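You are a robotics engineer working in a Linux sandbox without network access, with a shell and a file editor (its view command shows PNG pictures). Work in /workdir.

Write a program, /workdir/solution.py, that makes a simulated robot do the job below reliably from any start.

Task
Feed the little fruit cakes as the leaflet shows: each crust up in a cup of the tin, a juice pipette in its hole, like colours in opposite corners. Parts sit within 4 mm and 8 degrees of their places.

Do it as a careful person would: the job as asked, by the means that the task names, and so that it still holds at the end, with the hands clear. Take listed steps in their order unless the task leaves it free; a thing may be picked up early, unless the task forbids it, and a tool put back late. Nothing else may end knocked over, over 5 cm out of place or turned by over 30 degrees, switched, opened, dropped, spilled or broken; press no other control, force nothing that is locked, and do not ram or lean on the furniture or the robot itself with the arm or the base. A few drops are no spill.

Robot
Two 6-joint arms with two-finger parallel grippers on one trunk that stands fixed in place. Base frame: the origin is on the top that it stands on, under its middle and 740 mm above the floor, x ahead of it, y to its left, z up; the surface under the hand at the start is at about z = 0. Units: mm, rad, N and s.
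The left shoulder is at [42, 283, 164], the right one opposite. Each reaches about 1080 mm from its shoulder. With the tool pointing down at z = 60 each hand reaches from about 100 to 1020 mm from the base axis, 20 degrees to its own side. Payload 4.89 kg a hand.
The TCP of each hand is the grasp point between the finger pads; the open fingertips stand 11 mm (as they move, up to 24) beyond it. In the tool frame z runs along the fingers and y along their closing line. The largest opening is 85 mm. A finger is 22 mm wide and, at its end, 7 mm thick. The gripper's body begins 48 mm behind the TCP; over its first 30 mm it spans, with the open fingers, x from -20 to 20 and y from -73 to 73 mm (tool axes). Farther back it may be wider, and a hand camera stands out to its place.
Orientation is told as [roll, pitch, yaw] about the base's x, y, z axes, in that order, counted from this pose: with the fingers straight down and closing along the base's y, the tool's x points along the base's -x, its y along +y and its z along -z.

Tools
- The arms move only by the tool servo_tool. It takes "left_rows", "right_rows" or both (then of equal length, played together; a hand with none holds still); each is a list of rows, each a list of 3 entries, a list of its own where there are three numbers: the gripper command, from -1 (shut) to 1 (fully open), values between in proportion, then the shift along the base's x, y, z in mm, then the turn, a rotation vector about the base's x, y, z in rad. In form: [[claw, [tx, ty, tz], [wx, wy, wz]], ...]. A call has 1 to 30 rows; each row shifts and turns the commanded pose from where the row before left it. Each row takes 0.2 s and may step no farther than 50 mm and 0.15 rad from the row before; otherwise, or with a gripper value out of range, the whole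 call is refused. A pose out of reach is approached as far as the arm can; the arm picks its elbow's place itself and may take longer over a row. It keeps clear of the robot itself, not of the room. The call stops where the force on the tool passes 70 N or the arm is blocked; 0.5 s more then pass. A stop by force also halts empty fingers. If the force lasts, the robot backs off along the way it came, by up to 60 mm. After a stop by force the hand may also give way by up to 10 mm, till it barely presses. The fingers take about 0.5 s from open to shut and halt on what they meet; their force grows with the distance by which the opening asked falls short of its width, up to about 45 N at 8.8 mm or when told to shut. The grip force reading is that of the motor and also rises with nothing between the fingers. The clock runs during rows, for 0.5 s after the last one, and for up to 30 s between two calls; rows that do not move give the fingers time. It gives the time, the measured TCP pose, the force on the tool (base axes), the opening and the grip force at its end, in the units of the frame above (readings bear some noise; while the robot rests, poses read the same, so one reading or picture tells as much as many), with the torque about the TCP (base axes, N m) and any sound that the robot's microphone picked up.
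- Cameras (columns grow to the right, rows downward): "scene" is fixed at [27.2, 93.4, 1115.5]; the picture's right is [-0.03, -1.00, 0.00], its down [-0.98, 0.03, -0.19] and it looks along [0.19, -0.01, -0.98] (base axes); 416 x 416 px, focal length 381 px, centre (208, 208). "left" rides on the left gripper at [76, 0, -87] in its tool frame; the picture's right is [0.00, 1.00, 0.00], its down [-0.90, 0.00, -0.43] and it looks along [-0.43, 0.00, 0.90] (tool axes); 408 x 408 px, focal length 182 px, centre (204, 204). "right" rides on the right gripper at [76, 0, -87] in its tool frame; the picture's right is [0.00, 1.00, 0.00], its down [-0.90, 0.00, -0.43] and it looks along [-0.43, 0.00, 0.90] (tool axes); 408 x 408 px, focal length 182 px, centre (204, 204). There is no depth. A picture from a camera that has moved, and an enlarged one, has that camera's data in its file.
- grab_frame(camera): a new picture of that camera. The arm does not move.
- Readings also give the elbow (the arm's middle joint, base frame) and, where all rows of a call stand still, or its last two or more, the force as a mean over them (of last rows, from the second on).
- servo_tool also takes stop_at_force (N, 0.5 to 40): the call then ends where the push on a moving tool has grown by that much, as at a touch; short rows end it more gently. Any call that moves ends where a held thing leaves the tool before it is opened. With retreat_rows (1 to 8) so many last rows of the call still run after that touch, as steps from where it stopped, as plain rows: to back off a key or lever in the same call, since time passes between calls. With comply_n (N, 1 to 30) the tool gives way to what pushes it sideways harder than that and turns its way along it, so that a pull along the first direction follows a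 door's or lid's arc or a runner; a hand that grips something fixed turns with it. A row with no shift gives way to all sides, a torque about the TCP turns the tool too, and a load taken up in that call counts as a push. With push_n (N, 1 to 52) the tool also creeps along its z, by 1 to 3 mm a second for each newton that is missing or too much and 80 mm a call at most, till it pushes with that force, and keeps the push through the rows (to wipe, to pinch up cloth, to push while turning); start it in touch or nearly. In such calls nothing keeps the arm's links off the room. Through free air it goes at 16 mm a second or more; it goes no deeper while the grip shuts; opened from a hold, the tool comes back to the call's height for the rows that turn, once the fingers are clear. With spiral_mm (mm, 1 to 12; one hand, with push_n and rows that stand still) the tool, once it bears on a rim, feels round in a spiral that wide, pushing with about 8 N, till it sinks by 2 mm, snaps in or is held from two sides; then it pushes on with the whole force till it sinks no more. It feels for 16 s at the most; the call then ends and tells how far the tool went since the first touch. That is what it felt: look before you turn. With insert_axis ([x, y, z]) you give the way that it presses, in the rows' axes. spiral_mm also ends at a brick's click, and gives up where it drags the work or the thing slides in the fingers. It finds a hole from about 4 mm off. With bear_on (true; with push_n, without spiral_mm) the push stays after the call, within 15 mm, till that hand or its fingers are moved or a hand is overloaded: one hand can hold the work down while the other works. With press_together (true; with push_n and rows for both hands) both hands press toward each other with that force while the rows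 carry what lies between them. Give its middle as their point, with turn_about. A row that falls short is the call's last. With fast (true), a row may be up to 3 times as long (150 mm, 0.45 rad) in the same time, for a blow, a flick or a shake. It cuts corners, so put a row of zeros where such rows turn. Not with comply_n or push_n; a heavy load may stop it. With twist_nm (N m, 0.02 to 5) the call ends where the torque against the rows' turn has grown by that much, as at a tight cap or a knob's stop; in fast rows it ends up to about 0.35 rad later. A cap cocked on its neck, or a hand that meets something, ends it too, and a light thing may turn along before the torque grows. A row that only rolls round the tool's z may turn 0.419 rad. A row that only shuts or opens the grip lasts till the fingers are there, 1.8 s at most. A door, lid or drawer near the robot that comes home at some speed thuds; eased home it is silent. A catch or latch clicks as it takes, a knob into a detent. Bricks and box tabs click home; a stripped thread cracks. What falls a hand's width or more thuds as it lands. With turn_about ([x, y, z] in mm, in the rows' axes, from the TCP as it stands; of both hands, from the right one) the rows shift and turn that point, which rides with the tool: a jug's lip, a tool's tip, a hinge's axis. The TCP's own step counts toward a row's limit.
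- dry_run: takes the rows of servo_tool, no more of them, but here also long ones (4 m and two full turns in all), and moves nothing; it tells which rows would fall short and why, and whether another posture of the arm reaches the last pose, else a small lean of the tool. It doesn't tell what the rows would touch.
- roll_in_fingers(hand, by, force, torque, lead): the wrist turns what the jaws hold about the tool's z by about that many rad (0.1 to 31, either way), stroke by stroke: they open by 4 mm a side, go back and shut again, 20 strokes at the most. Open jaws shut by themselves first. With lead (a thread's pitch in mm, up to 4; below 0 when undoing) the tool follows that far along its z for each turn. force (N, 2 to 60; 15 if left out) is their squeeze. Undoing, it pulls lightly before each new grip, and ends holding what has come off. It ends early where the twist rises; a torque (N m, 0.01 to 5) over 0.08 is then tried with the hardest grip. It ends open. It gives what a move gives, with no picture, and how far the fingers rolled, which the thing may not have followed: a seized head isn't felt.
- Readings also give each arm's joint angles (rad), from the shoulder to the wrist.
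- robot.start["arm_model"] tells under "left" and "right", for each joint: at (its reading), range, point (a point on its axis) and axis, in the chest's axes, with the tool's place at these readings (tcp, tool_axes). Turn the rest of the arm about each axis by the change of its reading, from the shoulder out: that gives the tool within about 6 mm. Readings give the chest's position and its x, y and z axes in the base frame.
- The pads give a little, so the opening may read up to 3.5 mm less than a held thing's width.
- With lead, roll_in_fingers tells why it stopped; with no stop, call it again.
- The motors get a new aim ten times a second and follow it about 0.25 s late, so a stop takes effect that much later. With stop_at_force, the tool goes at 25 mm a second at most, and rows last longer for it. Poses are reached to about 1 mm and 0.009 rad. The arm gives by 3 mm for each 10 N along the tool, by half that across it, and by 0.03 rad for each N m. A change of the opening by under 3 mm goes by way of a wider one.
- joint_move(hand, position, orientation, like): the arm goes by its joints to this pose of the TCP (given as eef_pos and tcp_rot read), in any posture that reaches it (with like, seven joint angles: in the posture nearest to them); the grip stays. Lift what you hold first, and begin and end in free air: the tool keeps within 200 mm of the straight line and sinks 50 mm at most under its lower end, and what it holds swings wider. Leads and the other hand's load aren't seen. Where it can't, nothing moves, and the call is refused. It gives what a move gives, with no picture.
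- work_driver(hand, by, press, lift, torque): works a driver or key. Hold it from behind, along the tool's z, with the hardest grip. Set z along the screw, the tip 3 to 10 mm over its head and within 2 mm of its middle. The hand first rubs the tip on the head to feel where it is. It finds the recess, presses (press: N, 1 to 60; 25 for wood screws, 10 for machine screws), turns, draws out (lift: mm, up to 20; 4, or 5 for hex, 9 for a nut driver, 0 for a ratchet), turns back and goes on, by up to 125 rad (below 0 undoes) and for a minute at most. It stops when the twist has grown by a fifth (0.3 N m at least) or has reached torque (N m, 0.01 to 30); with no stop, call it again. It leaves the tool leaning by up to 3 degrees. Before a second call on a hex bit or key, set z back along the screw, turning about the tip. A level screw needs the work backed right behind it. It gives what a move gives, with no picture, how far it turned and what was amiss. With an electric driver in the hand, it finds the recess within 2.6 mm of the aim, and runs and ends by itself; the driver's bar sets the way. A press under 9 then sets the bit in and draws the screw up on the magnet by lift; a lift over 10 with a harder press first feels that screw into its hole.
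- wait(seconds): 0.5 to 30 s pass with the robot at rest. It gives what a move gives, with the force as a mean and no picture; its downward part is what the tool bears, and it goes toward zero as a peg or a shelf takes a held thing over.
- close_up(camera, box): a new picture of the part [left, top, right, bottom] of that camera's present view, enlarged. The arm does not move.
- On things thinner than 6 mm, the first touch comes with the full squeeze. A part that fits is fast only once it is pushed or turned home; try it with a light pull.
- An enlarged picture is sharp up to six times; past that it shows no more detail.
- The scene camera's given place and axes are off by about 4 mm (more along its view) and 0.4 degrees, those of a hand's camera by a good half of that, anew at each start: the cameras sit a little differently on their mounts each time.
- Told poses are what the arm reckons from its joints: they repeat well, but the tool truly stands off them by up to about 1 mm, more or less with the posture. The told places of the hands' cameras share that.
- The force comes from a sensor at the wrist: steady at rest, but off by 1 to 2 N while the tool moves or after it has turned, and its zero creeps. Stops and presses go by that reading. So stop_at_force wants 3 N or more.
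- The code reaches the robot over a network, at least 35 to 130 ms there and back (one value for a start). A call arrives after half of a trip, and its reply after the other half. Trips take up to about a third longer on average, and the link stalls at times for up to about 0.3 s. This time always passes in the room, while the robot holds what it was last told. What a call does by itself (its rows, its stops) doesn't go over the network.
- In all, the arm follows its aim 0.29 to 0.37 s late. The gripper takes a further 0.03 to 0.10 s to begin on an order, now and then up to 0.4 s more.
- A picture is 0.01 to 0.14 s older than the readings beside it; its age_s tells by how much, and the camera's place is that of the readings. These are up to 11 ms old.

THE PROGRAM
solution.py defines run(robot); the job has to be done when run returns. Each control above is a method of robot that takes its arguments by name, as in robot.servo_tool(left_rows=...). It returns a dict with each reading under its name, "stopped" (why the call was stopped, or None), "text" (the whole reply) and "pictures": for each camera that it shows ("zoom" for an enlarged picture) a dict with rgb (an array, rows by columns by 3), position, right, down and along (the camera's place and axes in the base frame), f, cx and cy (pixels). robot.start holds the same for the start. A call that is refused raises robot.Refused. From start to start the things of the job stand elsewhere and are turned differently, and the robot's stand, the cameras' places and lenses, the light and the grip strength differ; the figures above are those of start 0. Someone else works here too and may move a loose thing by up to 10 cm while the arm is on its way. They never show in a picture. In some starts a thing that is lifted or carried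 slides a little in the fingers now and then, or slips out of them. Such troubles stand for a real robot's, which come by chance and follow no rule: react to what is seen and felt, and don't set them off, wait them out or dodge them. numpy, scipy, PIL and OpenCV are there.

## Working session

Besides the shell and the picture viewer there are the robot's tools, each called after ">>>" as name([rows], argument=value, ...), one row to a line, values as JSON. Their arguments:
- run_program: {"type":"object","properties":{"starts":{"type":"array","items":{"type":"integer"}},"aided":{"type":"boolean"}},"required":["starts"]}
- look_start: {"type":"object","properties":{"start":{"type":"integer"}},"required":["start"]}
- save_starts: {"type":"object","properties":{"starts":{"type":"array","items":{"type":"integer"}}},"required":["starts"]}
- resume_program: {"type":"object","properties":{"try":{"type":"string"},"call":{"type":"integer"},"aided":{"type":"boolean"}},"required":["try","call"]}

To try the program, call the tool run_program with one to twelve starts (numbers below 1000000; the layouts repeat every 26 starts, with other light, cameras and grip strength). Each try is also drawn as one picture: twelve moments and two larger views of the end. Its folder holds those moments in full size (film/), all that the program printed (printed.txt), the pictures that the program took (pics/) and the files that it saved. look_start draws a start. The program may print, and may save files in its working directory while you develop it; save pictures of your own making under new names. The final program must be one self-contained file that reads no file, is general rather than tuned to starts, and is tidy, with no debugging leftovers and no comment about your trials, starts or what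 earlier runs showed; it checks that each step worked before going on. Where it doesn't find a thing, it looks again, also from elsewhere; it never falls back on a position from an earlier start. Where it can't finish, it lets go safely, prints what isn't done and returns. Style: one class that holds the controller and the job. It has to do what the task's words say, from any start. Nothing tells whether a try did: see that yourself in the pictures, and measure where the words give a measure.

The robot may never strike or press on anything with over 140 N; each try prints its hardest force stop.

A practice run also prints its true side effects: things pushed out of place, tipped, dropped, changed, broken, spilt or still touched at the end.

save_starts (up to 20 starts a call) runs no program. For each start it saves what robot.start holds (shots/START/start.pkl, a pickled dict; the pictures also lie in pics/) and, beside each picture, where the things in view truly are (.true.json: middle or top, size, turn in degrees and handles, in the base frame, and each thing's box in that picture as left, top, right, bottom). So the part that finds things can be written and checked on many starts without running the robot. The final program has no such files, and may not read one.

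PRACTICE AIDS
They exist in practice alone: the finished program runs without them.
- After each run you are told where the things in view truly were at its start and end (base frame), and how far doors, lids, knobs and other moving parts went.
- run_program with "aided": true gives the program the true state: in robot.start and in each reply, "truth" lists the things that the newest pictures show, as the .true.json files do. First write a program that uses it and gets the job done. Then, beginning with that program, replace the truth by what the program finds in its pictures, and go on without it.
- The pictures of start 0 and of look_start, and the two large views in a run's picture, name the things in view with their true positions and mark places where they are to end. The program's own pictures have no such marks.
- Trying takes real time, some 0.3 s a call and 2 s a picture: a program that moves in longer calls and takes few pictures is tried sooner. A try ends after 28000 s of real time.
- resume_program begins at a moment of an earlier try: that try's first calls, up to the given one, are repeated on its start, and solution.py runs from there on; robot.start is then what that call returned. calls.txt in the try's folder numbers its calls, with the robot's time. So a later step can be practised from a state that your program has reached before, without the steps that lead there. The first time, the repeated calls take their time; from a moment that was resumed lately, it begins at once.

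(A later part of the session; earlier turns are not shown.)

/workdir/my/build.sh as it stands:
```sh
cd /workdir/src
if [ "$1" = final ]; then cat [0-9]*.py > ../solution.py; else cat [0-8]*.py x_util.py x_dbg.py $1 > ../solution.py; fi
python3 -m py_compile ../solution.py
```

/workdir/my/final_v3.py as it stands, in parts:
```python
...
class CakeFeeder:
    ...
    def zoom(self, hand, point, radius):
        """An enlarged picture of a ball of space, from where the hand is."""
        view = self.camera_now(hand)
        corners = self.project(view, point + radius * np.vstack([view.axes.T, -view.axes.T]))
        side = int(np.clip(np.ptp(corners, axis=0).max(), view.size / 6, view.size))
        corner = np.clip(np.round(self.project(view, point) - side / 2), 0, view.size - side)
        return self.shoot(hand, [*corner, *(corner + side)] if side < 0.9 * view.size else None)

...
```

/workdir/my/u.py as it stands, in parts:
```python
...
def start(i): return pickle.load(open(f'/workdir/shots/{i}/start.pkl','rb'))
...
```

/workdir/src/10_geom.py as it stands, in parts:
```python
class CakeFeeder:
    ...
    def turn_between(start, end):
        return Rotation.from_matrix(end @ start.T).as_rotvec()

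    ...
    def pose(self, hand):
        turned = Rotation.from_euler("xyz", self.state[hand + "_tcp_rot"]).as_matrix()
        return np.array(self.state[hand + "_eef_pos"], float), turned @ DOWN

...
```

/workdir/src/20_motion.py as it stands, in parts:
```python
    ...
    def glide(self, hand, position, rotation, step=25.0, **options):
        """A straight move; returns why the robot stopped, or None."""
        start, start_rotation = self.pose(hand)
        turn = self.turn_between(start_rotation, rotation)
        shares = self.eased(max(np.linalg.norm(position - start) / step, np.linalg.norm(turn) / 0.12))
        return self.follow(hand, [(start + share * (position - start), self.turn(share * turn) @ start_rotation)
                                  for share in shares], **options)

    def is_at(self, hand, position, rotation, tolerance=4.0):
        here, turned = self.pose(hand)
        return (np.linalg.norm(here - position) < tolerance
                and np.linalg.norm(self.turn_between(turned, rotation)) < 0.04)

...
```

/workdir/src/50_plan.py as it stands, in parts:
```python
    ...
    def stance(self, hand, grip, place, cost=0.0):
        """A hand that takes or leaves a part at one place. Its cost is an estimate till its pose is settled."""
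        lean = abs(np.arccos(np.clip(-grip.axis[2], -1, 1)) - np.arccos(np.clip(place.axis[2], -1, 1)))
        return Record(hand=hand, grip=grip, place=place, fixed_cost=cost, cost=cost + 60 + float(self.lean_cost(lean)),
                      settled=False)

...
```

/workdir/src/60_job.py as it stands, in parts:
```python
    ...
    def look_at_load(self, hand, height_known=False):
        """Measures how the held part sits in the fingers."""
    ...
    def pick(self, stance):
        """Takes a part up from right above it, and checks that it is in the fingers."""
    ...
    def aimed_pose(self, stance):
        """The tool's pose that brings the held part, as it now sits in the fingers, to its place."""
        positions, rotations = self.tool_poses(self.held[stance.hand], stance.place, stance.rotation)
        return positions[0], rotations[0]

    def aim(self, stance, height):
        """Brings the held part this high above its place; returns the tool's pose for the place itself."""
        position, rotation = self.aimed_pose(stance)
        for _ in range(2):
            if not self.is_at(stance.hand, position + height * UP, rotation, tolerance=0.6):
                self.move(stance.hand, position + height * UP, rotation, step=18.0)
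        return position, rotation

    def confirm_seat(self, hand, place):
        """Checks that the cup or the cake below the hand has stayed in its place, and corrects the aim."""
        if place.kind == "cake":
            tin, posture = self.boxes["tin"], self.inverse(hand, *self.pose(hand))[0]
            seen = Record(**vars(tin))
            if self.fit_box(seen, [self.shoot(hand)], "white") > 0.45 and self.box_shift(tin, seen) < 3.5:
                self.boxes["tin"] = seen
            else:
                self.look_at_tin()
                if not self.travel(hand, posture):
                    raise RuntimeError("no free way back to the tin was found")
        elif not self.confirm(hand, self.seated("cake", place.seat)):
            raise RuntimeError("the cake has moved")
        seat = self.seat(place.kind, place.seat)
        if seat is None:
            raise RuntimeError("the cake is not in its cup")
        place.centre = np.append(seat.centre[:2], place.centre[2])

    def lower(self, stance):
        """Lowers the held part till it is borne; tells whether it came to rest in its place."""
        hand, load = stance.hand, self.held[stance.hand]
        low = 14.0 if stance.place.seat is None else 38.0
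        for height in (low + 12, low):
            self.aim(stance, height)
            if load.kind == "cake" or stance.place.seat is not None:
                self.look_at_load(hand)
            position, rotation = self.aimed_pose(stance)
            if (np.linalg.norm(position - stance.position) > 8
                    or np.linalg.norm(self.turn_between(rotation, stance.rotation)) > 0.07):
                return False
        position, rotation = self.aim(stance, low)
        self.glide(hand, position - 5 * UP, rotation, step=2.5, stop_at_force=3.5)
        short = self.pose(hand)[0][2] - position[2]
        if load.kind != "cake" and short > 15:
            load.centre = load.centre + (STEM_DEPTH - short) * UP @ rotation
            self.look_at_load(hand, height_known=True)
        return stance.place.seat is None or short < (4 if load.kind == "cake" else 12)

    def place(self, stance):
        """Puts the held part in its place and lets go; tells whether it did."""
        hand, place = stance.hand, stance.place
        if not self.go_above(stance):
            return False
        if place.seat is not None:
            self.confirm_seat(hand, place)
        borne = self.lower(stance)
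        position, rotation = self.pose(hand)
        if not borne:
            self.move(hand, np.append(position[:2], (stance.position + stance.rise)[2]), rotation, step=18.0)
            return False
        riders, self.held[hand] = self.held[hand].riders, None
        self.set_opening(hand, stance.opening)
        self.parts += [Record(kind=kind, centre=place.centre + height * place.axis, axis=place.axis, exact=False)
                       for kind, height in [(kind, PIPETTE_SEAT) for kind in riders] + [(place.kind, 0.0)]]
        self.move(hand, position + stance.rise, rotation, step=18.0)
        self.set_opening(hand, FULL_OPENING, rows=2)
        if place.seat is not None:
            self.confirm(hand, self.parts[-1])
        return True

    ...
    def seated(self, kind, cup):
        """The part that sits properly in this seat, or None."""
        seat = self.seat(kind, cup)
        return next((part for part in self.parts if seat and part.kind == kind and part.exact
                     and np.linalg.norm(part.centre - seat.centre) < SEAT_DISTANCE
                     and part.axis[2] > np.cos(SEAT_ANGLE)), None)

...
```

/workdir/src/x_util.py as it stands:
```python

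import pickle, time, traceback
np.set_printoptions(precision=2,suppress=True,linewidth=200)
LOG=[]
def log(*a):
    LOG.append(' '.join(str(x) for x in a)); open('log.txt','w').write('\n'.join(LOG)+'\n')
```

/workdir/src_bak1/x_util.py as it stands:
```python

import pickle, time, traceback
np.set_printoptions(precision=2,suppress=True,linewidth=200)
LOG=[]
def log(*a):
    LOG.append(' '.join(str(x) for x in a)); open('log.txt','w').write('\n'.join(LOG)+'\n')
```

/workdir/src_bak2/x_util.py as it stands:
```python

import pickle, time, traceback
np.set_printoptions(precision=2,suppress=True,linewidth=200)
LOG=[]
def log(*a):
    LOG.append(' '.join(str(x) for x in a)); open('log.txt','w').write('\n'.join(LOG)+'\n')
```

>>> resume_program(try="045_start78049", call=186)

```text
start 78049: the program ran to its end; ended at 292 s after 0 calls; force stops 0; side effects: feed cake2 is still touched; picture: runs/046_start78049/film.png
truly, at the start (base frame, mm): four cup tin middle [310.0, 62.0, 14.0], turned -92.0 degrees; little fruit cake middle [171.0, 228.0, 25.0], turned 146.0 degrees; apple juice pipette middle [276.0, -98.0, 37.0], turned -104.0 degrees; little fruit cake middle [378.0, 231.0, 43.0], turned 23.0 degrees; grape juice pipette middle [318.0, -109.0, 37.0], turned -104.0 degrees; little fruit cake middle [270.0, 456.0, 26.0], turned 22.0 degrees; apple juice pipette middle [404.0, -129.0, 37.0], turned -104.0 degrees; little fruit cake middle [373.0, 395.0, 25.0], turned 101.0 degrees; grape juice pipette middle [361.0, -119.0, 37.0], turned -104.0 degrees; cake feeding leaflet middle [576.0, 20.0, 133.0], turned -94.0 degrees; cooling board middle [331.0, 279.0, 9.0], turned -98.0 degrees; pipette rack middle [340.0, -114.0, 15.0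], turned -104.0 degrees
truly, at the end (base frame, mm): four cup tin middle [310.0, 62.0, 14.0], turned -92.0 degrees; little fruit cake middle [350.0, 18.0, 27.0], turned 71.0 degrees; apple juice pipette middle [276.0, -98.0, 37.0], turned -104.0 degrees; little fruit cake middle [265.0, 21.0, 27.0], turned -26.0 degrees; grape juice pipette middle [318.0, -109.0, 37.0], turned -104.0 degrees; little fruit cake middle [331.0, 279.0, 111.0], turned -89.0 degrees; apple juice pipette middle [404.0, -129.0, 37.0], turned -104.0 degrees; little fruit cake middle [353.0, 102.0, 27.0], turned 41.0 degrees; grape juice pipette middle [361.0, -119.0, 37.0], turned -104.0 degrees; cooling board middle [331.0, 279.0, 9.0], turned -98.0 degrees; cake feeding leaflet middle [576.0, 20.0, 133.0], turned -94.0 degrees; pipette rack middle [340.0, -114.0, 15.0], turned -104.0 degrees
time: 291.4
left_eef_pos: [331.1, 279.5, 148.6]
left_tcp_rot: [0.004, -0.073, 1.044]
left_contact_force: [-1.0, -0.3, -1.7]
left_wrist_torque: [0.02, -0.13, -0.05]
left_opening: 51.3
left_grip_force: 13.5
left_joint angles: [0.082, -0.445, 0.0, 2.438, 2.023, 1.639, 1.126]
left_elbow: [-123.1, 428.0, 548.0]
right_eef_pos: [440.2, -480.3, 560.2]
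right_tcp_rot: [0.0, 0.0, 0.002]
right_contact_force: [-0.1, 0.4, -0.1]
right_wrist_torque: [-0.07, 0.01, 0.0]
right_opening: 85.2
right_grip_force: 0.1
right_joint angles: [-0.513, -0.154, 0.0, 1.133, 0.981, 1.571, -0.515]
right_elbow: [7.0, -381.8, 583.8]
left joints allow a turn about the tool's z of: [4.189, -1.92]
chest position: [0.1, 0.1, 164.2]
chest axes: [[1.0, 0.0, 0.0], [0.0, 1.0, 0.0], [0.0, 0.0, 1.0]]
None
```

>>> resume_program(try="045_start78049", call=188)

```text
start 78049: the program ran to its end; ended at 294 s after 0 calls; force stops 0; side effects: feed cake2 is still touched; feed cake2 does not stay where it was left; picture: runs/047_start78049/film.png
truly, at the start (base frame, mm): four cup tin middle [310.0, 62.0, 14.0], turned -92.0 degrees; little fruit cake middle [171.0, 228.0, 25.0], turned 146.0 degrees; apple juice pipette middle [276.0, -98.0, 37.0], turned -104.0 degrees; little fruit cake middle [378.0, 231.0, 43.0], turned 23.0 degrees; grape juice pipette middle [318.0, -109.0, 37.0], turned -104.0 degrees; little fruit cake middle [270.0, 456.0, 26.0], turned 22.0 degrees; apple juice pipette middle [404.0, -129.0, 37.0], turned -104.0 degrees; little fruit cake middle [373.0, 395.0, 25.0], turned 101.0 degrees; grape juice pipette middle [361.0, -119.0, 37.0], turned -104.0 degrees; cake feeding leaflet middle [576.0, 20.0, 133.0], turned -94.0 degrees; cooling board middle [331.0, 279.0, 9.0], turned -98.0 degrees; pipette rack middle [340.0, -114.0, 15.0], turned -104.0 degrees
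truly, at the end (base frame, mm): four cup tin middle [310.0, 62.0, 14.0], turned -92.0 degrees; little fruit cake middle [350.0, 18.0, 27.0], turned 71.0 degrees; apple juice pipette middle [276.0, -98.0, 37.0], turned -104.0 degrees; little fruit cake middle [265.0, 21.0, 27.0], turned -26.0 degrees; grape juice pipette middle [318.0, -109.0, 37.0], turned -104.0 degrees; little fruit cake middle [332.0, 277.0, 51.0], turned -87.0 degrees; apple juice pipette middle [404.0, -129.0, 37.0], turned -104.0 degrees; little fruit cake middle [353.0, 102.0, 27.0], turned 41.0 degrees; grape juice pipette middle [361.0, -119.0, 37.0], turned -104.0 degrees; cooling board middle [331.0, 279.0, 9.0], turned -98.0 degrees; cake feeding leaflet middle [576.0, 20.0, 133.0], turned -94.0 degrees; pipette rack middle [340.0, -114.0, 15.0], turned -104.0 degrees
time: 293.8
left_eef_pos: [332.2, 277.9, 87.6]
left_tcp_rot: [0.0, -0.073, 1.047]
left_contact_force: [-5.5, -1.0, 28.3]
left_wrist_torque: [0.18, 0.1, -0.01]
left_opening: 51.6
left_grip_force: 16.0
left_joint angles: [0.087, -0.316, 0.0, 2.552, 2.267, 1.637, 1.133]
left_elbow: [-72.1, 425.0, 568.0]
right_eef_pos: [440.1, -480.5, 560.2]
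right_tcp_rot: [0.0, 0.0, 0.002]
right_contact_force: [0.0, -0.2, -0.1]
right_wrist_torque: [0.02, 0.03, 0.01]
right_opening: 85.2
right_grip_force: 0.1
right_joint angles: [-0.513, -0.152, 0.0, 1.133, 0.981, 1.571, -0.515]
right_elbow: [7.0, -381.8, 583.8]
left joints allow a turn about the tool's z of: [4.189, -1.92]
chest position: [0.1, 0.1, 164.2]
chest axes: [[1.0, 0.0, 0.0003], [0.0, 1.0, 0.0003], [-0.0003, -0.0003, 1.0]]
None
```

```bash
cd /workdir; cat > solution.py <<'E'
def run(robot):
    print(robot.start["text"][:260])
    robot.close_up(camera="left", box=[104,150,304,350])
E
```

```text
(no output)
```

>>> resume_program(try="045_start78049", call=184)

```text
start 78049: the program ran to its end; ended at 285 s after 1 calls; force stops 0; side effects: feed cake2 is still touched; picture: runs/048_start78049/film.png
truly, at the start (base frame, mm): four cup tin middle [310.0, 62.0, 14.0], turned -92.0 degrees; little fruit cake middle [171.0, 228.0, 25.0], turned 146.0 degrees; apple juice pipette middle [276.0, -98.0, 37.0], turned -104.0 degrees; little fruit cake middle [378.0, 231.0, 43.0], turned 23.0 degrees; grape juice pipette middle [318.0, -109.0, 37.0], turned -104.0 degrees; little fruit cake middle [270.0, 456.0, 26.0], turned 22.0 degrees; apple juice pipette middle [404.0, -129.0, 37.0], turned -104.0 degrees; little fruit cake middle [373.0, 395.0, 25.0], turned 101.0 degrees; grape juice pipette middle [361.0, -119.0, 37.0], turned -104.0 degrees; cake feeding leaflet middle [576.0, 20.0, 133.0], turned -94.0 degrees; cooling board middle [331.0, 279.0, 9.0], turned -98.0 degrees; pipette rack middle [340.0, -114.0, 15.0], turned -104.0 degrees
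truly, at the end (base frame, mm): four cup tin middle [310.0, 62.0, 14.0], turned -92.0 degrees; little fruit cake middle [350.0, 18.0, 27.0], turned 71.0 degrees; apple juice pipette middle [276.0, -98.0, 37.0], turned -104.0 degrees; little fruit cake middle [265.0, 21.0, 27.0], turned -26.0 degrees; grape juice pipette middle [318.0, -109.0, 37.0], turned -104.0 degrees; little fruit cake middle [271.0, 456.0, 26.0], turned 23.0 degrees; apple juice pipette middle [404.0, -129.0, 37.0], turned -104.0 degrees; little fruit cake middle [353.0, 102.0, 27.0], turned 41.0 degrees; grape juice pipette middle [361.0, -119.0, 37.0], turned -104.0 degrees; cooling board middle [331.0, 279.0, 9.0], turned -98.0 degrees
time: 284.6
left_eef_pos: [271.7, 457.5, 32.9]
left_tcp_rot: [0.257, -0.068, 2.021]
left_contact_force: [-0.4, 0.1, 0.0]
left_mean force: [-0.06, 0.02, 0.1]
left_wrist_torque: [-0.03, -0.05, 0.0]
left_opening: 54.0
left_grip_force: 25.8
left_joint angles: [-0.
```

>>> resume_program(try="045_start78049", call=185)

```text
start 78049: the program ran to its end; ended at 288 s after 1 calls; force stops 0; side effects: feed cake2 is still touched; picture: runs/049_start78049/film.png
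truly, at the start (base frame, mm): four cup tin middle [310.0, 62.0, 14.0], turned -92.0 degrees; little fruit cake middle [171.0, 228.0, 25.0], turned 146.0 degrees; apple juice pipette middle [276.0, -98.0, 37.0], turned -104.0 degrees; little fruit cake middle [378.0, 231.0, 43.0], turned 23.0 degrees; grape juice pipette middle [318.0, -109.0, 37.0], turned -104.0 degrees; little fruit cake middle [270.0, 456.0, 26.0], turned 22.0 degrees; apple juice pipette middle [404.0, -129.0, 37.0], turned -104.0 degrees; little fruit cake middle [373.0, 395.0, 25.0], turned 101.0 degrees; grape juice pipette middle [361.0, -119.0, 37.0], turned -104.0 degrees; cake feeding leaflet middle [576.0, 20.0, 133.0], turned -94.0 degrees; cooling board middle [331.0, 279.0, 9.0], turned -98.0 degrees; pipette rack middle [340.0, -114.0, 15.0], turned -104.0 degrees
truly, at the end (base frame, mm): four cup tin middle [310.0, 62.0, 14.0], turned -92.0 degrees; little fruit cake middle [350.0, 18.0, 27.0], turned 71.0 degrees; apple juice pipette middle [276.0, -98.0, 37.0], turned -104.0 degrees; little fruit cake middle [265.0, 21.0, 27.0], turned -26.0 degrees; grape juice pipette middle [318.0, -109.0, 37.0], turned -104.0 degrees; little fruit cake middle [297.0, 470.0, 142.0], turned 24.0 degrees; apple juice pipette middle [404.0, -129.0, 37.0], turned -104.0 degrees; little fruit cake middle [353.0, 102.0, 27.0], turned 41.0 degrees; grape juice pipette middle [361.0, -119.0, 37.0], turned -104.0 degrees; cooling board middle [331.0, 279.0, 9.0], turned -98.0 degrees
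time: 287.4
left_eef_pos: [298.0, 471.8, 148.7]
left_tcp_rot: [0.262, -0.061, 2.03]
left_contact_force: [-0.1, 0.0, -1.7]
left_wrist_torque: [-0.02, 0.02, -0.02]
left_opening: 54.0
left_grip_force: 25.7
left_joint angles: [-0.668, -0.454, 0.0, 2.389, 1.691, 1.
```

>>> resume_program(try="045_start78049", call=186)

```text
start 78049: the program ran to its end; ended at 292 s after 1 calls; force stops 0; side effects: feed cake2 is still touched; picture: runs/050_start78049/film.png
truly, at the start (base frame, mm): four cup tin middle [310.0, 62.0, 14.0], turned -92.0 degrees; little fruit cake middle [171.0, 228.0, 25.0], turned 146.0 degrees; apple juice pipette middle [276.0, -98.0, 37.0], turned -104.0 degrees; little fruit cake middle [378.0, 231.0, 43.0], turned 23.0 degrees; grape juice pipette middle [318.0, -109.0, 37.0], turned -104.0 degrees; little fruit cake middle [270.0, 456.0, 26.0], turned 22.0 degrees; apple juice pipette middle [404.0, -129.0, 37.0], turned -104.0 degrees; little fruit cake middle [373.0, 395.0, 25.0], turned 101.0 degrees; grape juice pipette middle [361.0, -119.0, 37.0], turned -104.0 degrees; cake feeding leaflet middle [576.0, 20.0, 133.0], turned -94.0 degrees; cooling board middle [331.0, 279.0, 9.0], turned -98.0 degrees; pipette rack middle [340.0, -114.0, 15.0], turned -104.0 degrees
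truly, at the end (base frame, mm): four cup tin middle [310.0, 62.0, 14.0], turned -92.0 degrees; little fruit cake middle [350.0, 18.0, 27.0], turned 71.0 degrees; apple juice pipette middle [276.0, -98.0, 37.0], turned -104.0 degrees; little fruit cake middle [265.0, 21.0, 27.0], turned -26.0 degrees; grape juice pipette middle [318.0, -109.0, 37.0], turned -104.0 degrees; little fruit cake middle [331.0, 279.0, 111.0], turned -89.0 degrees; apple juice pipette middle [404.0, -129.0, 37.0], turned -104.0 degrees; little fruit cake middle [353.0, 102.0, 27.0], turned 41.0 degrees; grape juice pipette middle [361.0, -119.0, 37.0], turned -104.0 degrees; cooling board middle [331.0, 279.0, 9.0], turned -98.0 degrees; cake feeding leaflet middle [576.0, 20.0, 133.0], turned -94.0 degrees; pipette rack middle [340.0, -114.0, 15.0], turned -104.0 degrees
time: 291.4
left_eef_pos: [331.1, 279.5, 148.6]
left_tcp_rot: [0.004, -0.073, 1.044]
left_contact_force: [-1.0, -0.3, -1.7]
left_wrist_torque: [0.02, -0.13, -0.05]
left_opening: 51.3
left_grip_force: 13.5
left_joint angles: [0.082, -0.445, 0.0, 2.438, 2.023, 1
```

```bash
cd /workdir; cp my/final_v3.py solution.py; python - <<'E'
import cv2,glob,numpy as np
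ps=['runs/045_start78049/pics/213_zoom.png']+[sorted(glob.glob(f'runs/0{n}_start78049/pics/*zoom.png'))[-1] for n in (48,49,50)]
print(ps)
cv2.imwrite('my/m1.png',np.hstack([cv2.resize(cv2.imread(p),(300,300),interpolation=cv2.INTER_AREA) for p in ps]))
E
```

```text
['runs/045_start78049/pics/213_zoom.png', 'runs/048_start78049/pics/217_zoom.png', 'runs/049_start78049/pics/219_zoom.png', 'runs/050_start78049/pics/220_zoom.png']
```

View /workdir/my/m1.png

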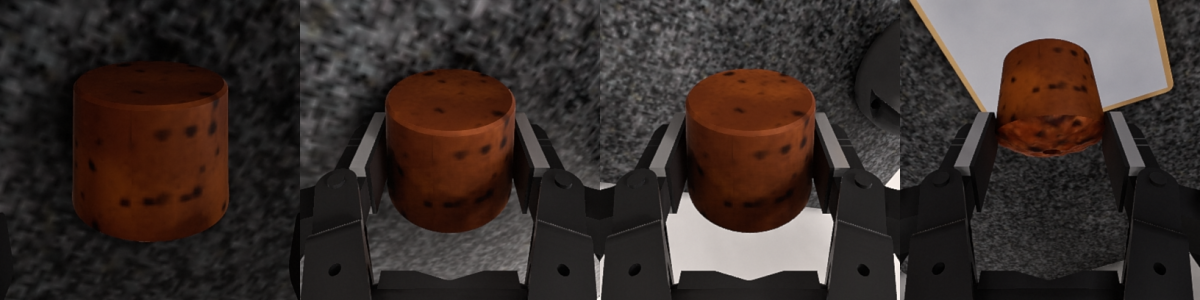

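```bash
cd /workdir; python - <<'E'
f='src/60_job.py'; s=open(f).read()
a=s.index('    def aim(self, stance, height):'); b=s.index('    def confirm_seat(')
s=s[:a]+'''    def aim(self, stance, height):
        """Brings the held part this high above its place; tells whether it got there without a touch."""
        position, rotation = self.aimed_pose(stance)
        target = (stance.hand, position + height * UP, rotation)
        for _ in range(2):
            if not self.is_at(*target, tolerance=0.6) and self.glide(*target, step=4.0, stop_at_force=5):
                return False
        if not self.is_at(*target):
            raise RuntimeError("the hand fell short of its aim")
        return True

'''+s[b:]
a=s.index('    def lower(self, stance):'); b=s.index('    def place(self, stance):')
s=s[:a]+'''    def lower(self, stance):
        """Lowers the held part till it is borne; tells whether it came to rest in its place."""
        hand, load = stance.hand, self.held[stance.hand]
        low = 14.0 if stance.place.seat is None else 38.0
        position, rotation = self.aimed_pose(stance)
        free = self.aim(stance, low + 12)
        for _ in range(2):
            if free and (load.kind == "cake" or stance.place.seat is not None):
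                self.look_at_load(hand)
                position, rotation = self.aimed_pose(stance)
                if (np.linalg.norm(position - stance.position) > 8
                        or np.linalg.norm(self.turn_between(rotation, stance.rotation)) > 0.07):
                    return False
            free = free and self.aim(stance, low)
        if free:
            self.glide(hand, position - 5 * UP, rotation, step=2.5, stop_at_force=3.5)
        elif load.kind == "cake":
            # A cake that touches this early has slid far in the fingers: it needs a new grip before it can be seated.
            load.seats = False
        short = self.pose(hand)[0][2] - position[2]
        if load.kind != "cake" and stance.place.seat is not None and short > 15:
            load.centre = load.centre + (STEM_DEPTH - short) * UP @ rotation
            self.look_at_load(hand, height_known=True)
        return stance.place.seat is None or short < (4 if load.kind == "cake" else 12)

'''+s[b:]
open(f,'w').write(s)
import cv2,numpy as np
ps=[f'runs/045_start78049/pics/{n}_zoom.png' for n in (308,310,312,316,336,370,374,402,435,437)]
im=[cv2.resize(cv2.imread(p),(220,220),interpolation=cv2.INTER_AREA) for p in ps]
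cv2.imwrite('my/m1.png',np.vstack([np.hstack(im[:5]),np.hstack(im[5:])]))
E
cat src/x_dbg.py | head -90; cat src/h3.py
```

```text
def fmt(v):
    if isinstance(v,Record):
        if hasattr(v,'grip'): return '<%s lean%d grip%d%s %s op%d c%d>'%(v.hand[0],np.degrees(np.arccos(min(1,-v.rotation[2,2]))),round(np.degrees(np.arctan2(v.grip.axis[0],-v.grip.axis[2]))),v.grip.centre.round().astype(int),fmt(v.place),v.opening,v.cost)
        if hasattr(v,'kind'): return '%s(%.1f %.1f %.1f|%.2f %.2f %.2f%s)'%(v.kind,*v.centre,*v.axis,' q%.2f'%v.quality if hasattr(v,'quality') else '')
        if hasattr(v,'half'): return 'box(%.1f %.1f %.1f)'%(*v.centre[:2],np.degrees(np.arctan2(v.axes[1,0],v.axes[0,0])))
        return 'shot'
    if isinstance(v,(list,tuple)): return '['+' '.join(fmt(x) for x in v if fmt(x)!='shot')+']'
    if isinstance(v,float): return '%.2f'%v
    return str(v)[:90]
def run(robot):
    N=[0]; truth=[None]; shots=[]; trace=[]
    class Spy:
        start=robot.start; Refused=robot.Refused
        def __getattr__(s,n):
            f=getattr(robot,n)
            def g(**k):
                N[0]+=1; r=f(**k)
                trace.append((N[0],n,k,{a:b for a,b in r.items() if a!='pictures'}))
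                if r.get('truth'): truth[0]=r['truth']
                if r.get('stopped'): log('   #%d STOP'%N[0],r['stopped'][11:70],*[r[h+'_eef_pos'] for h in HANDS if h+'_rows' in k])
                return r
            return g
    if not robot.start.get('arm_model') or robot.start.get('time',1)>0:
        robot.start.update(robot.wait(seconds=0.5)); robot.start['pictures']={h:robot.grab_frame(camera=h)['pictures'][h] for h in HANDS}
    globals()['PATIENCE']=8; globals()['MAX_MOVES']=40
    c=CakeFeeder(Spy()); best=[None]
    def wrap(n,pre=False,extra=None):
        f=getattr(c,n)
        def g(*a,**k):
            if pre: log('#%d t%d'%(N[0],c.state['time']),n,fmt(a))
            best[0]=None; r=f(*a,**k)
            if not pre or extra: log('#%d t%d  '%(N[0],c.state['time']),n,'' if pre else fmt(a),'->',fmt(r),extra(*a) if extra else '')
            return r
        setattr(c,n,g)
    fp=c.fit_part
    def fit_part(*a,**k):
        r=fp(*a,**k)
        if best[0] is None or r.quality>best[0].quality: best[0]=r
        return r
    c.fit_part=fit_part
    sh=c.shoot
    def shoot(*a,**k):
        s=sh(*a,**k); d=dict(vars(s)); d.update(masks={},rgb=cv2.imencode('.png',s.rgb)[1],n=N[0],world=pickle.dumps((c.walls,c.boxes,c.parts,c.held,c.mount,c.white,c.width,{k:v for k,v in c.state.items() if k not in ('pictures','truth')}))); shots.append(d); return s
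    c.shoot=shoot
    def tr(h):
        l=c.held[h]; p,R=c.pose(h); s=fmt(l)+' q%.2f'%best[0].quality
        if truth[0]:
            t=min(truth[0],key=lambda t:np.linalg.norm(p+R@l.centre-t['centre'])); s+=' true %s tilt %d/%d'%((np.array(t['centre'])-p)@R,t['tilt'],np.degrees(np.arccos(min(1,(R@l.axis)[2]))))
        return s
    wrap('survey',True,lambda:'%s %s %s'%((int(c.walls.back),int(c.walls.left)),' '.join(k+fmt(b) for k,b in c.boxes.items()),' '.join('%s%s%s'%(p.kind[0],c.body(p).round().astype(int),'!'*int(p.exact)) for p in c.parts)))
    for n in ('pick','place','make_room','rule_out','look_at_tin'): wrap(n,True)
    for n in ('recognise','fit_box','find_part'): wrap(n)
    wrap('confirm',False,lambda *a:'q%.2f'%getattr(best[0],'quality',-1)); wrap('look_at_load',False,tr); wrap('fit_mount',False,lambda h,*a:c.mount[h]*[1,1,1,1e3,1e3,1e3])
    wrap('check_result',False,lambda:fmt(c.parts))
    import builtins
    globals()['print']=lambda *a:(log('#%d !!'%N[0],*a),builtins.print(str(a[0])[:80]))
    if 'hook' in globals(): hook(c)
    t=time.process_time()
    try: c.run()
    except Exception: log(traceback.format_exc()); builtins.print('CRASH')
    log('cpu',time.process_time()-t)
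    pickle.dump(trace,open('trace.pkl','wb'))
    pickle.dump(shots,open('shots.pkl','wb'))
def hook(c):
    globals()['PATIENCE']=0[ WARN:0@0.052] global loadsave.cpp:275 findDecoder imread_('runs/045_start78049/pics/370_zoom.png'): can't open/read file: check file path/integrity
Traceback (most recent call last):
  File "<stdin>", line 45, in <module>
cv2.error: OpenCV(4.12.0) /io/opencv/modules/imgproc/src/resize.cpp:4208: error: (-215:Assertion failed) !ssize.empty() in function 'resize'
```

View /workdir/my/m1.png

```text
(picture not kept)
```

```bash
cd /workdir; python - <<'E'
import cv2,numpy as np
ps=[f'runs/045_start78049/pics/{n}_zoom.png' for n in (308,310,312,316,336,374,399,402,435,437)]
im=[cv2.resize(cv2.imread(p),(220,220),interpolation=cv2.INTER_AREA) for p in ps]
cv2.imwrite('my/m3.png',np.vstack([np.hstack(im[:5]),np.hstack(im[5:])]))
E
cat > src/h4.py <<'E'
def hook(c):
    done=set(); pick=c.pick; look=c.look_at_load
    def p(st):
        pick(st); l=c.held[st.hand]; key=(l.kind,st.place.axis[2]>0.8); R=c.pose(st.hand)[1]
        if key not in done and l.kind!='grape':
            done.add(key); l.blind=True
            l.centre=l.centre+(31*UP@R if l.kind=='cake' else 15*UP@R+np.array([0,5.,0])); log('INJECT',key)
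    def lk(h,height_known=False):
        if height_known: c.held[h].blind=False
        if not getattr(c.held[h],'blind',False): look(h,height_known=height_known)
    c.pick=p; c.look_at_load=lk
E
bash my/build.sh h4.py; cat my/lg2
```

```text
#!/bin/bash
/workdir/my/lg $1 ${2:-130} | grep -v "find_part\|survey\|-> True\| load \|STOP touch" | sed -n '/DROP\|!!/,$p'
```

View /workdir/my/m3.png

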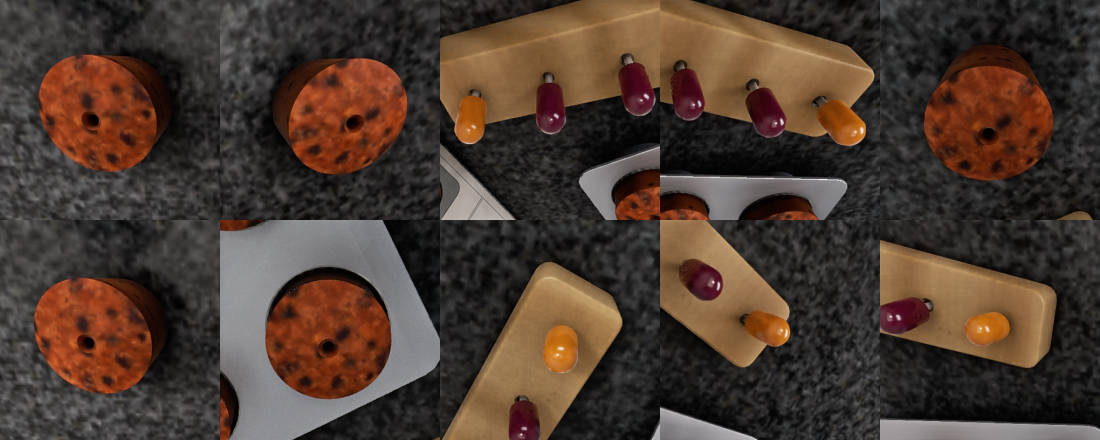

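>>> run_program(starts=[78023,78001])

```text
start 78023: the program ran to its end; ended at 461 s after 313 calls; force stops 0; side effects: none; picture: runs/051_start78023/film.png
truly, at the start (base frame, mm): four cup tin middle [310.0, 62.0, 14.0], turned -92.0 degrees; little fruit cake middle [171.0, 228.0, 25.0], turned 146.0 degrees; little fruit cake middle [378.0, 231.0, 43.0], turned 23.0 degrees; grape juice pipette middle [318.0, -109.0, 37.0], turned -104.0 degrees; little fruit cake middle [270.0, 456.0, 26.0], turned 22.0 degrees; apple juice pipette middle [404.0, -129.0, 37.0], turned -104.0 degrees; little fruit cake middle [373.0, 395.0, 25.0], turned 101.0 degrees; grape juice pipette middle [361.0, -119.0, 37.0], turned -104.0 degrees; cake feeding leaflet middle [576.0, 20.0, 133.0], turned -94.0 degrees; pipette rack middle [340.0, -114.0, 15.0], turned -104.0 degrees; cooling board middle [331.0, 279.0, 9.0], turned -98.0 degrees
truly, at the end (base frame, mm): four cup tin middle [310.0, 62.0, 14.0], turned -92.0 degrees; little fruit cake middle [171.0, 228.0, 25.0], turned 146.0 degrees; apple juice pipette middle [276.0, -98.0, 37.0], turned -104.0 degrees; little fruit cake middle [379.0, 300.0, 43.0], turned 142.0 degrees; grape juice pipette middle [318.0, -109.0, 37.0], turned -104.0 degrees; little fruit cake middle [270.0, 456.0, 26.0], turned 22.0 degrees; apple juice pipette middle [404.0, -129.0, 37.0], turned -104.0 degrees; little fruit cake middle [373.0, 395.0, 25.0], turned 101.0 degrees; grape juice pipette middle [361.0, -119.0, 37.0], turned -104.0 degrees
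Looking again: the cake could not be put in its place.
Looking again: the cake could not be put in its place.
Looking again: the cake could not be put in its place.
Looking again: the cake could not be put in its place.
Looking again: the cake could not be put in its place.
Looking again: the cake could not be put in its place.
Looking again: the cake could not be put in its place.
Looking again: the cake could not be put in its place.
Looking again: the cake could not be put in its place.
Not done: the cake in the far right cup, the cake in the far left cup, the cake

start 78001: the program ran to its end; ended at 422 s after 313 calls; force stops 0; side effects: none; picture: runs/051_start78001/film.png
truly, at the start (base frame, mm): four cup tin middle [306.0, -21.0, 14.0], turned -88.0 degrees; little fruit cake middle [290.0, 239.0, 43.0], turned -36.0 degrees; apple juice pipette middle [224.0, -181.0, 37.0], turned -86.0 degrees; little fruit cake middle [106.0, -96.0, 25.0], turned 78.0 degrees; grape juice pipette middle [268.0, -178.0, 37.0], turned -86.0 degrees; little fruit cake middle [123.0, 147.0, 25.0], turned 9.0 degrees; apple juice pipette middle [356.0, -170.0, 37.0], turned -86.0 degrees; little fruit cake middle [447.0, 298.0, 26.0], turned -83.0 degrees; grape juice pipette middle [311.0, -175.0, 37.0], turned -86.0 degrees; cake feeding leaflet middle [556.0, -69.0, 133.0], turned -86.0 degrees; cooling board middle [299.0, 216.0, 9.0], turned -83.0 degrees; pipette rack middle [290.0, -176.0, 15.0], turned -86.0 degrees
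truly, at the end (base frame, mm): four cup tin middle [306.0, -21.0, 14.0], turned -88.0 degrees; little fruit cake middle [290.0, 239.0, 43.0], turned -36.0 degrees; apple juice pipette middle [224.0, -181.0, 37.0], turned -86.0 degrees; little fruit cake middle [404.0, 400.0, 26.0], turned -71.0 degrees; grape juice pipette middle [268.0, -178.0, 37.0], turned -86.0 degrees; little fruit cake middle [123.0, 147.0, 25.0], turned 9.0 degrees; apple juice pipette middle [356.0, -170.0, 37.0], turned -86.0 degrees; little fruit cake middle [461.0, 301.0, 26.0], turned -93.0 degrees; grape juice pipette middle [311.0, -175.0, 37.0], turned -86.0 degrees
Looking again: the cake could not be put in its place.
Looking again: the cake could not be put in its place.
Looking again: the cake could not be put in its place.
Looking again: the cake could not be put in its place.
Looking again: the cake could not be put in its place.
Looking again: the cake could not be put in its place.
Looking again: the cake could not be put in its place.
Looking again: the cake could not be put in its place.
Looking again: the cake could not be put in its place.
Not done: the cake in the far right cup, the cake in the far left cup, the cake
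```

```bash
cd /workdir; my/lg 051_start78023 150 | grep -A4 -m1 INJECT; my/lg 051_start78023 150 | grep -c " place "; my/lg 051_start78001 150 | grep -A2 -m1 INJECT
cat > src/h4.py <<'E'
def hook(c):
    done=set(); lower=c.lower; look=c.look_at_load
    def lo(st):
        l=c.held[st.hand]; key=(l.kind,st.place.seat is None); R=c.pose(st.hand)[1]
        if key not in done and l.kind!='grape':
            done.add(key); l.blind=True; log('INJECT',key)
            if l.kind!='cake':
                d=15*UP+5*R[:,1]; l.centre=l.centre+d@R; st.position=st.position-d; st.rise=st.rise+d
        if l.kind=='cake' and getattr(l,'blind',False):
            d=31*UP+(0 if st.place.seat is None else 9*LEFT); old=st.place.centre
            st.place.centre=old-d; st.position=st.position-d
            r=lower(st); st.place.centre=old; st.position=st.position+d
        else: r=lower(st)
        log('   lower ->',r,c.state[st.hand+'_contact_force']); return r
    def lk(h,height_known=False):
        if height_known: c.held[h].blind=False
        if not getattr(c.held[h],'blind',False): look(h,height_known=height_known)
    c.lower=lo; c.look_at_load=lk
E
bash my/build.sh h4.py
```

```text
INJECT ('cake', np.True_)
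#81 !! Looking again: the cake could not be put in its place.
#109 find_part [cake [] []] -> [373. 394.  45.] 
#109 find_part [cake [] []] -> [169. 229.  25.] 
#109 find_part [cake [] []] -> [271. 454.  25.] 
0
INJECT ('cake', np.True_)
#81 !! Looking again: the cake could not be put in its place.
#109 find_part [cake [] []] -> [448. 298.  25.] 
```

>>> run_program(starts=[78023], aided=true)

```text
start 78023: the program ran to its end; ended at 539 s after 307 calls; force stops 0; side effects: none; picture: runs/052_start78023/film.png
truly, at the start (base frame, mm): four cup tin middle [310.0, 62.0, 14.0], turned -92.0 degrees; little fruit cake middle [171.0, 228.0, 25.0], turned 146.0 degrees; little fruit cake middle [378.0, 231.0, 43.0], turned 23.0 degrees; grape juice pipette middle [318.0, -109.0, 37.0], turned -104.0 degrees; little fruit cake middle [270.0, 456.0, 26.0], turned 22.0 degrees; apple juice pipette middle [404.0, -129.0, 37.0], turned -104.0 degrees; little fruit cake middle [373.0, 395.0, 25.0], turned 101.0 degrees; grape juice pipette middle [361.0, -119.0, 37.0], turned -104.0 degrees; cake feeding leaflet middle [576.0, 20.0, 133.0], turned -94.0 degrees; pipette rack middle [340.0, -114.0, 15.0], turned -104.0 degrees; cooling board middle [331.0, 279.0, 9.0], turned -98.0 degrees
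truly, at the end (base frame, mm): four cup tin middle [310.0, 62.0, 14.0], turned -92.0 degrees; little fruit cake middle [352.0, 101.0, 27.0], turned 86.0 degrees; apple juice pipette middle [269.0, 106.0, 55.0], turned -89.0 degrees; little fruit cake middle [350.0, 17.0, 27.0], turned -7.0 degrees; grape juice pipette middle [352.0, 102.0, 55.0], turned -89.0 degrees; little fruit cake middle [270.0, 105.0, 27.0], turned 85.0 degrees; apple juice pipette middle [351.0, 17.0, 55.0], turned -89.0 degrees; little fruit cake middle [267.0, 20.0, 27.0], turned 41.0 degrees; grape juice pipette middle [267.0, 21.0, 55.0], turned -104.0 degrees
Done: four cakes in the tin, each with its pipette.
```

```bash
cd /workdir; my/lg 052_start78023 110 | grep "INJECT\|lower\| place \| pick \|STOP\|!!"
```

```text
#75 pick [<l lean0 grip0[ 0  0 25] cake(378.4 230.4 42.0|.01 -.00 1.00 q0.89) op75 c114>]
#81 place [<l lean0 grip0[ 0  0 25] cake(349.9 17.3 27.0|.00 .00 1.00) op75 c143>]
INJECT ('cake', False)
   #85 STOP touch [350.2, 7.7, 75.0]
   lower -> False [1.0, -.8, 1.0]
#86 place [<l lean0 grip0[ 0  0 25] cake(560.0 340.0 25.0|.00 .00 1.00) op75 c79>]
INJECT ('cake', True)
   #90 STOP touch [560.3, 339.7, 48.7]
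   lower -> True [-.1, .6, .7]
#99 pick [<l lean0 grip0[ 0  0 25] cake(560.7 340.3 24.5|-.01 -.00 1.00 q0.85) op75 c37>]
#105 place [<l lean0 grip0[ 0  0 25] cake(350.0 17.3 27.0|.00 .00 1.00) op75 c154>]
   #116 STOP touch [349.5, 15.7, 51.4]
   lower -> True [0.1, 1.2, 1.0]
#122 pick [<l lean14 grip15[-4  0 24] cake(171.2 227.5 23.9|.00 .00 1.00 q0.91) op75 c212>]
#128 place [<l lean14 grip15[-4  0 24] cake(352.8 101.1 27.0|.00 .00 1.00) op75 c259>]
   #136 STOP touch [349.9, 99.1, 51.3]
   lower -> True [-.8, .5, .0]
#142 pick [<l lean0 grip0[ 0  0 25] cake(372.8 394.4 24.1|-.00 -.01 1.00 q0.79) op75 c116>]
#148 place [<l lean0 grip0[ 0  0 25] cake(266.1 20.3 27.0|.00 .00 1.00) op75 c203>]
   #156 STOP touch [265.5, 20.0, 51.9]
   lower -> True [0.7, -1.0, 1.7]
#163 pick [<l lean15 grip-90[2 0 7] cake(270.9 455.2 25.7|-.43 .90 .08 q0.86) op75 c381>]
#169 place [<l lean4 grip-90[2 0 7] cake(331.6 277.2 44.3|.50 .86 .07) op75 c94>]
   #177 STOP touch [332.6, 279.3, 50.8]
   lower -> True [0.1, -.7, -.5]
#186 pick [<l lean55 grip-30[12  0 26] cake(334.3 276.1 44.1|.50 .86 .08 q0.86) op75 c728>]
#192 place [<l lean29 grip-30[12  0 26] cake(268.9 103.7 27.0|.00 .00 1.00) op75 c352>]
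   #203 STOP touch [269.2, 104.8, 56.5]
   lower -> True [0.2, .0, -.6]
#209 pick [<l lean1 grip0[ 0  0 28] apple(275.6 -98.4 36.8|-.03 -.01 1.00 q0.87) op35 c126>]
#215 place [<l lean0 grip0[ 0  0 28] apple(269.0 103.5 55.0|.00 .00 1.00) op35 c141>]
INJECT ('apple', False)
   #221 STOP touch [267.0, 108.1, 112.7]
   lower -> False [-.4, .5, 1.7]
#223 place [<l lean3 grip0[ 0  2 29] apple(268.8 103.9 55.0|.00 .00 1.00) op35 c109>]
   #235 STOP touch [268.5, 108.1, 82.8]
   lower -> True [-.1, -.3, .4]
#241 pick [<l lean1 grip0[ 0  0 28] apple(404.3 -129.3 37.3|-.01 .02 1.00 q0.86) op35 c127>]
#247 place [<l lean0 grip0[ 0  0 28] apple(350.4 16.5 55.0|.00 .00 1.00) op35 c122>]
   #256 STOP touch [350.7, 15.9, 84.7]
   lower -> True [0.3, -.9, .0]
#262 pick [<l lean1 grip0[ 0  0 28] grape(318.3 -109.1 36.7|-.03 -.01 1.00 q0.89) op35 c72>]
#268 place [<l lean0 grip0[ 0  0 28] grape(352.6 101.4 55.0|.00 .00 1.00) op35 c137>]
   #278 STOP touch [352.3, 100.8, 83.8]
   lower -> True [1.5, .1, .4]
#284 pick [<l lean1 grip0[ 0  0 28] grape(361.0 -119.6 36.6|-.03 -.01 1.00 q0.88) op35 c106>]
#290 place [<l lean0 grip0[ 0  0 28] grape(266.4 20.3 55.0|.00 .00 1.00) op35 c129>]
   #298 STOP touch [266.6, 19.2, 82.9]
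   lower -> True [-.1, -.4, .6]
#307 !! Done: four cakes in the tin, each with its pipette.
```

```bash
cd /workdir; bash my/build.sh final; cp solution.py my/final_v4.py; diff my/final_v3.py solution.py | grep -c '^[<>]'; awk 'length>120' solution.py | wc -l; grep -n "^class \|^def " solution.py; grep -c "open(\|imwrite\|pickle\|truth\|hook\|blind" solution.py
```

```text
36
0
103:class CakeFeeder:
1532:def run(robot):
0
```

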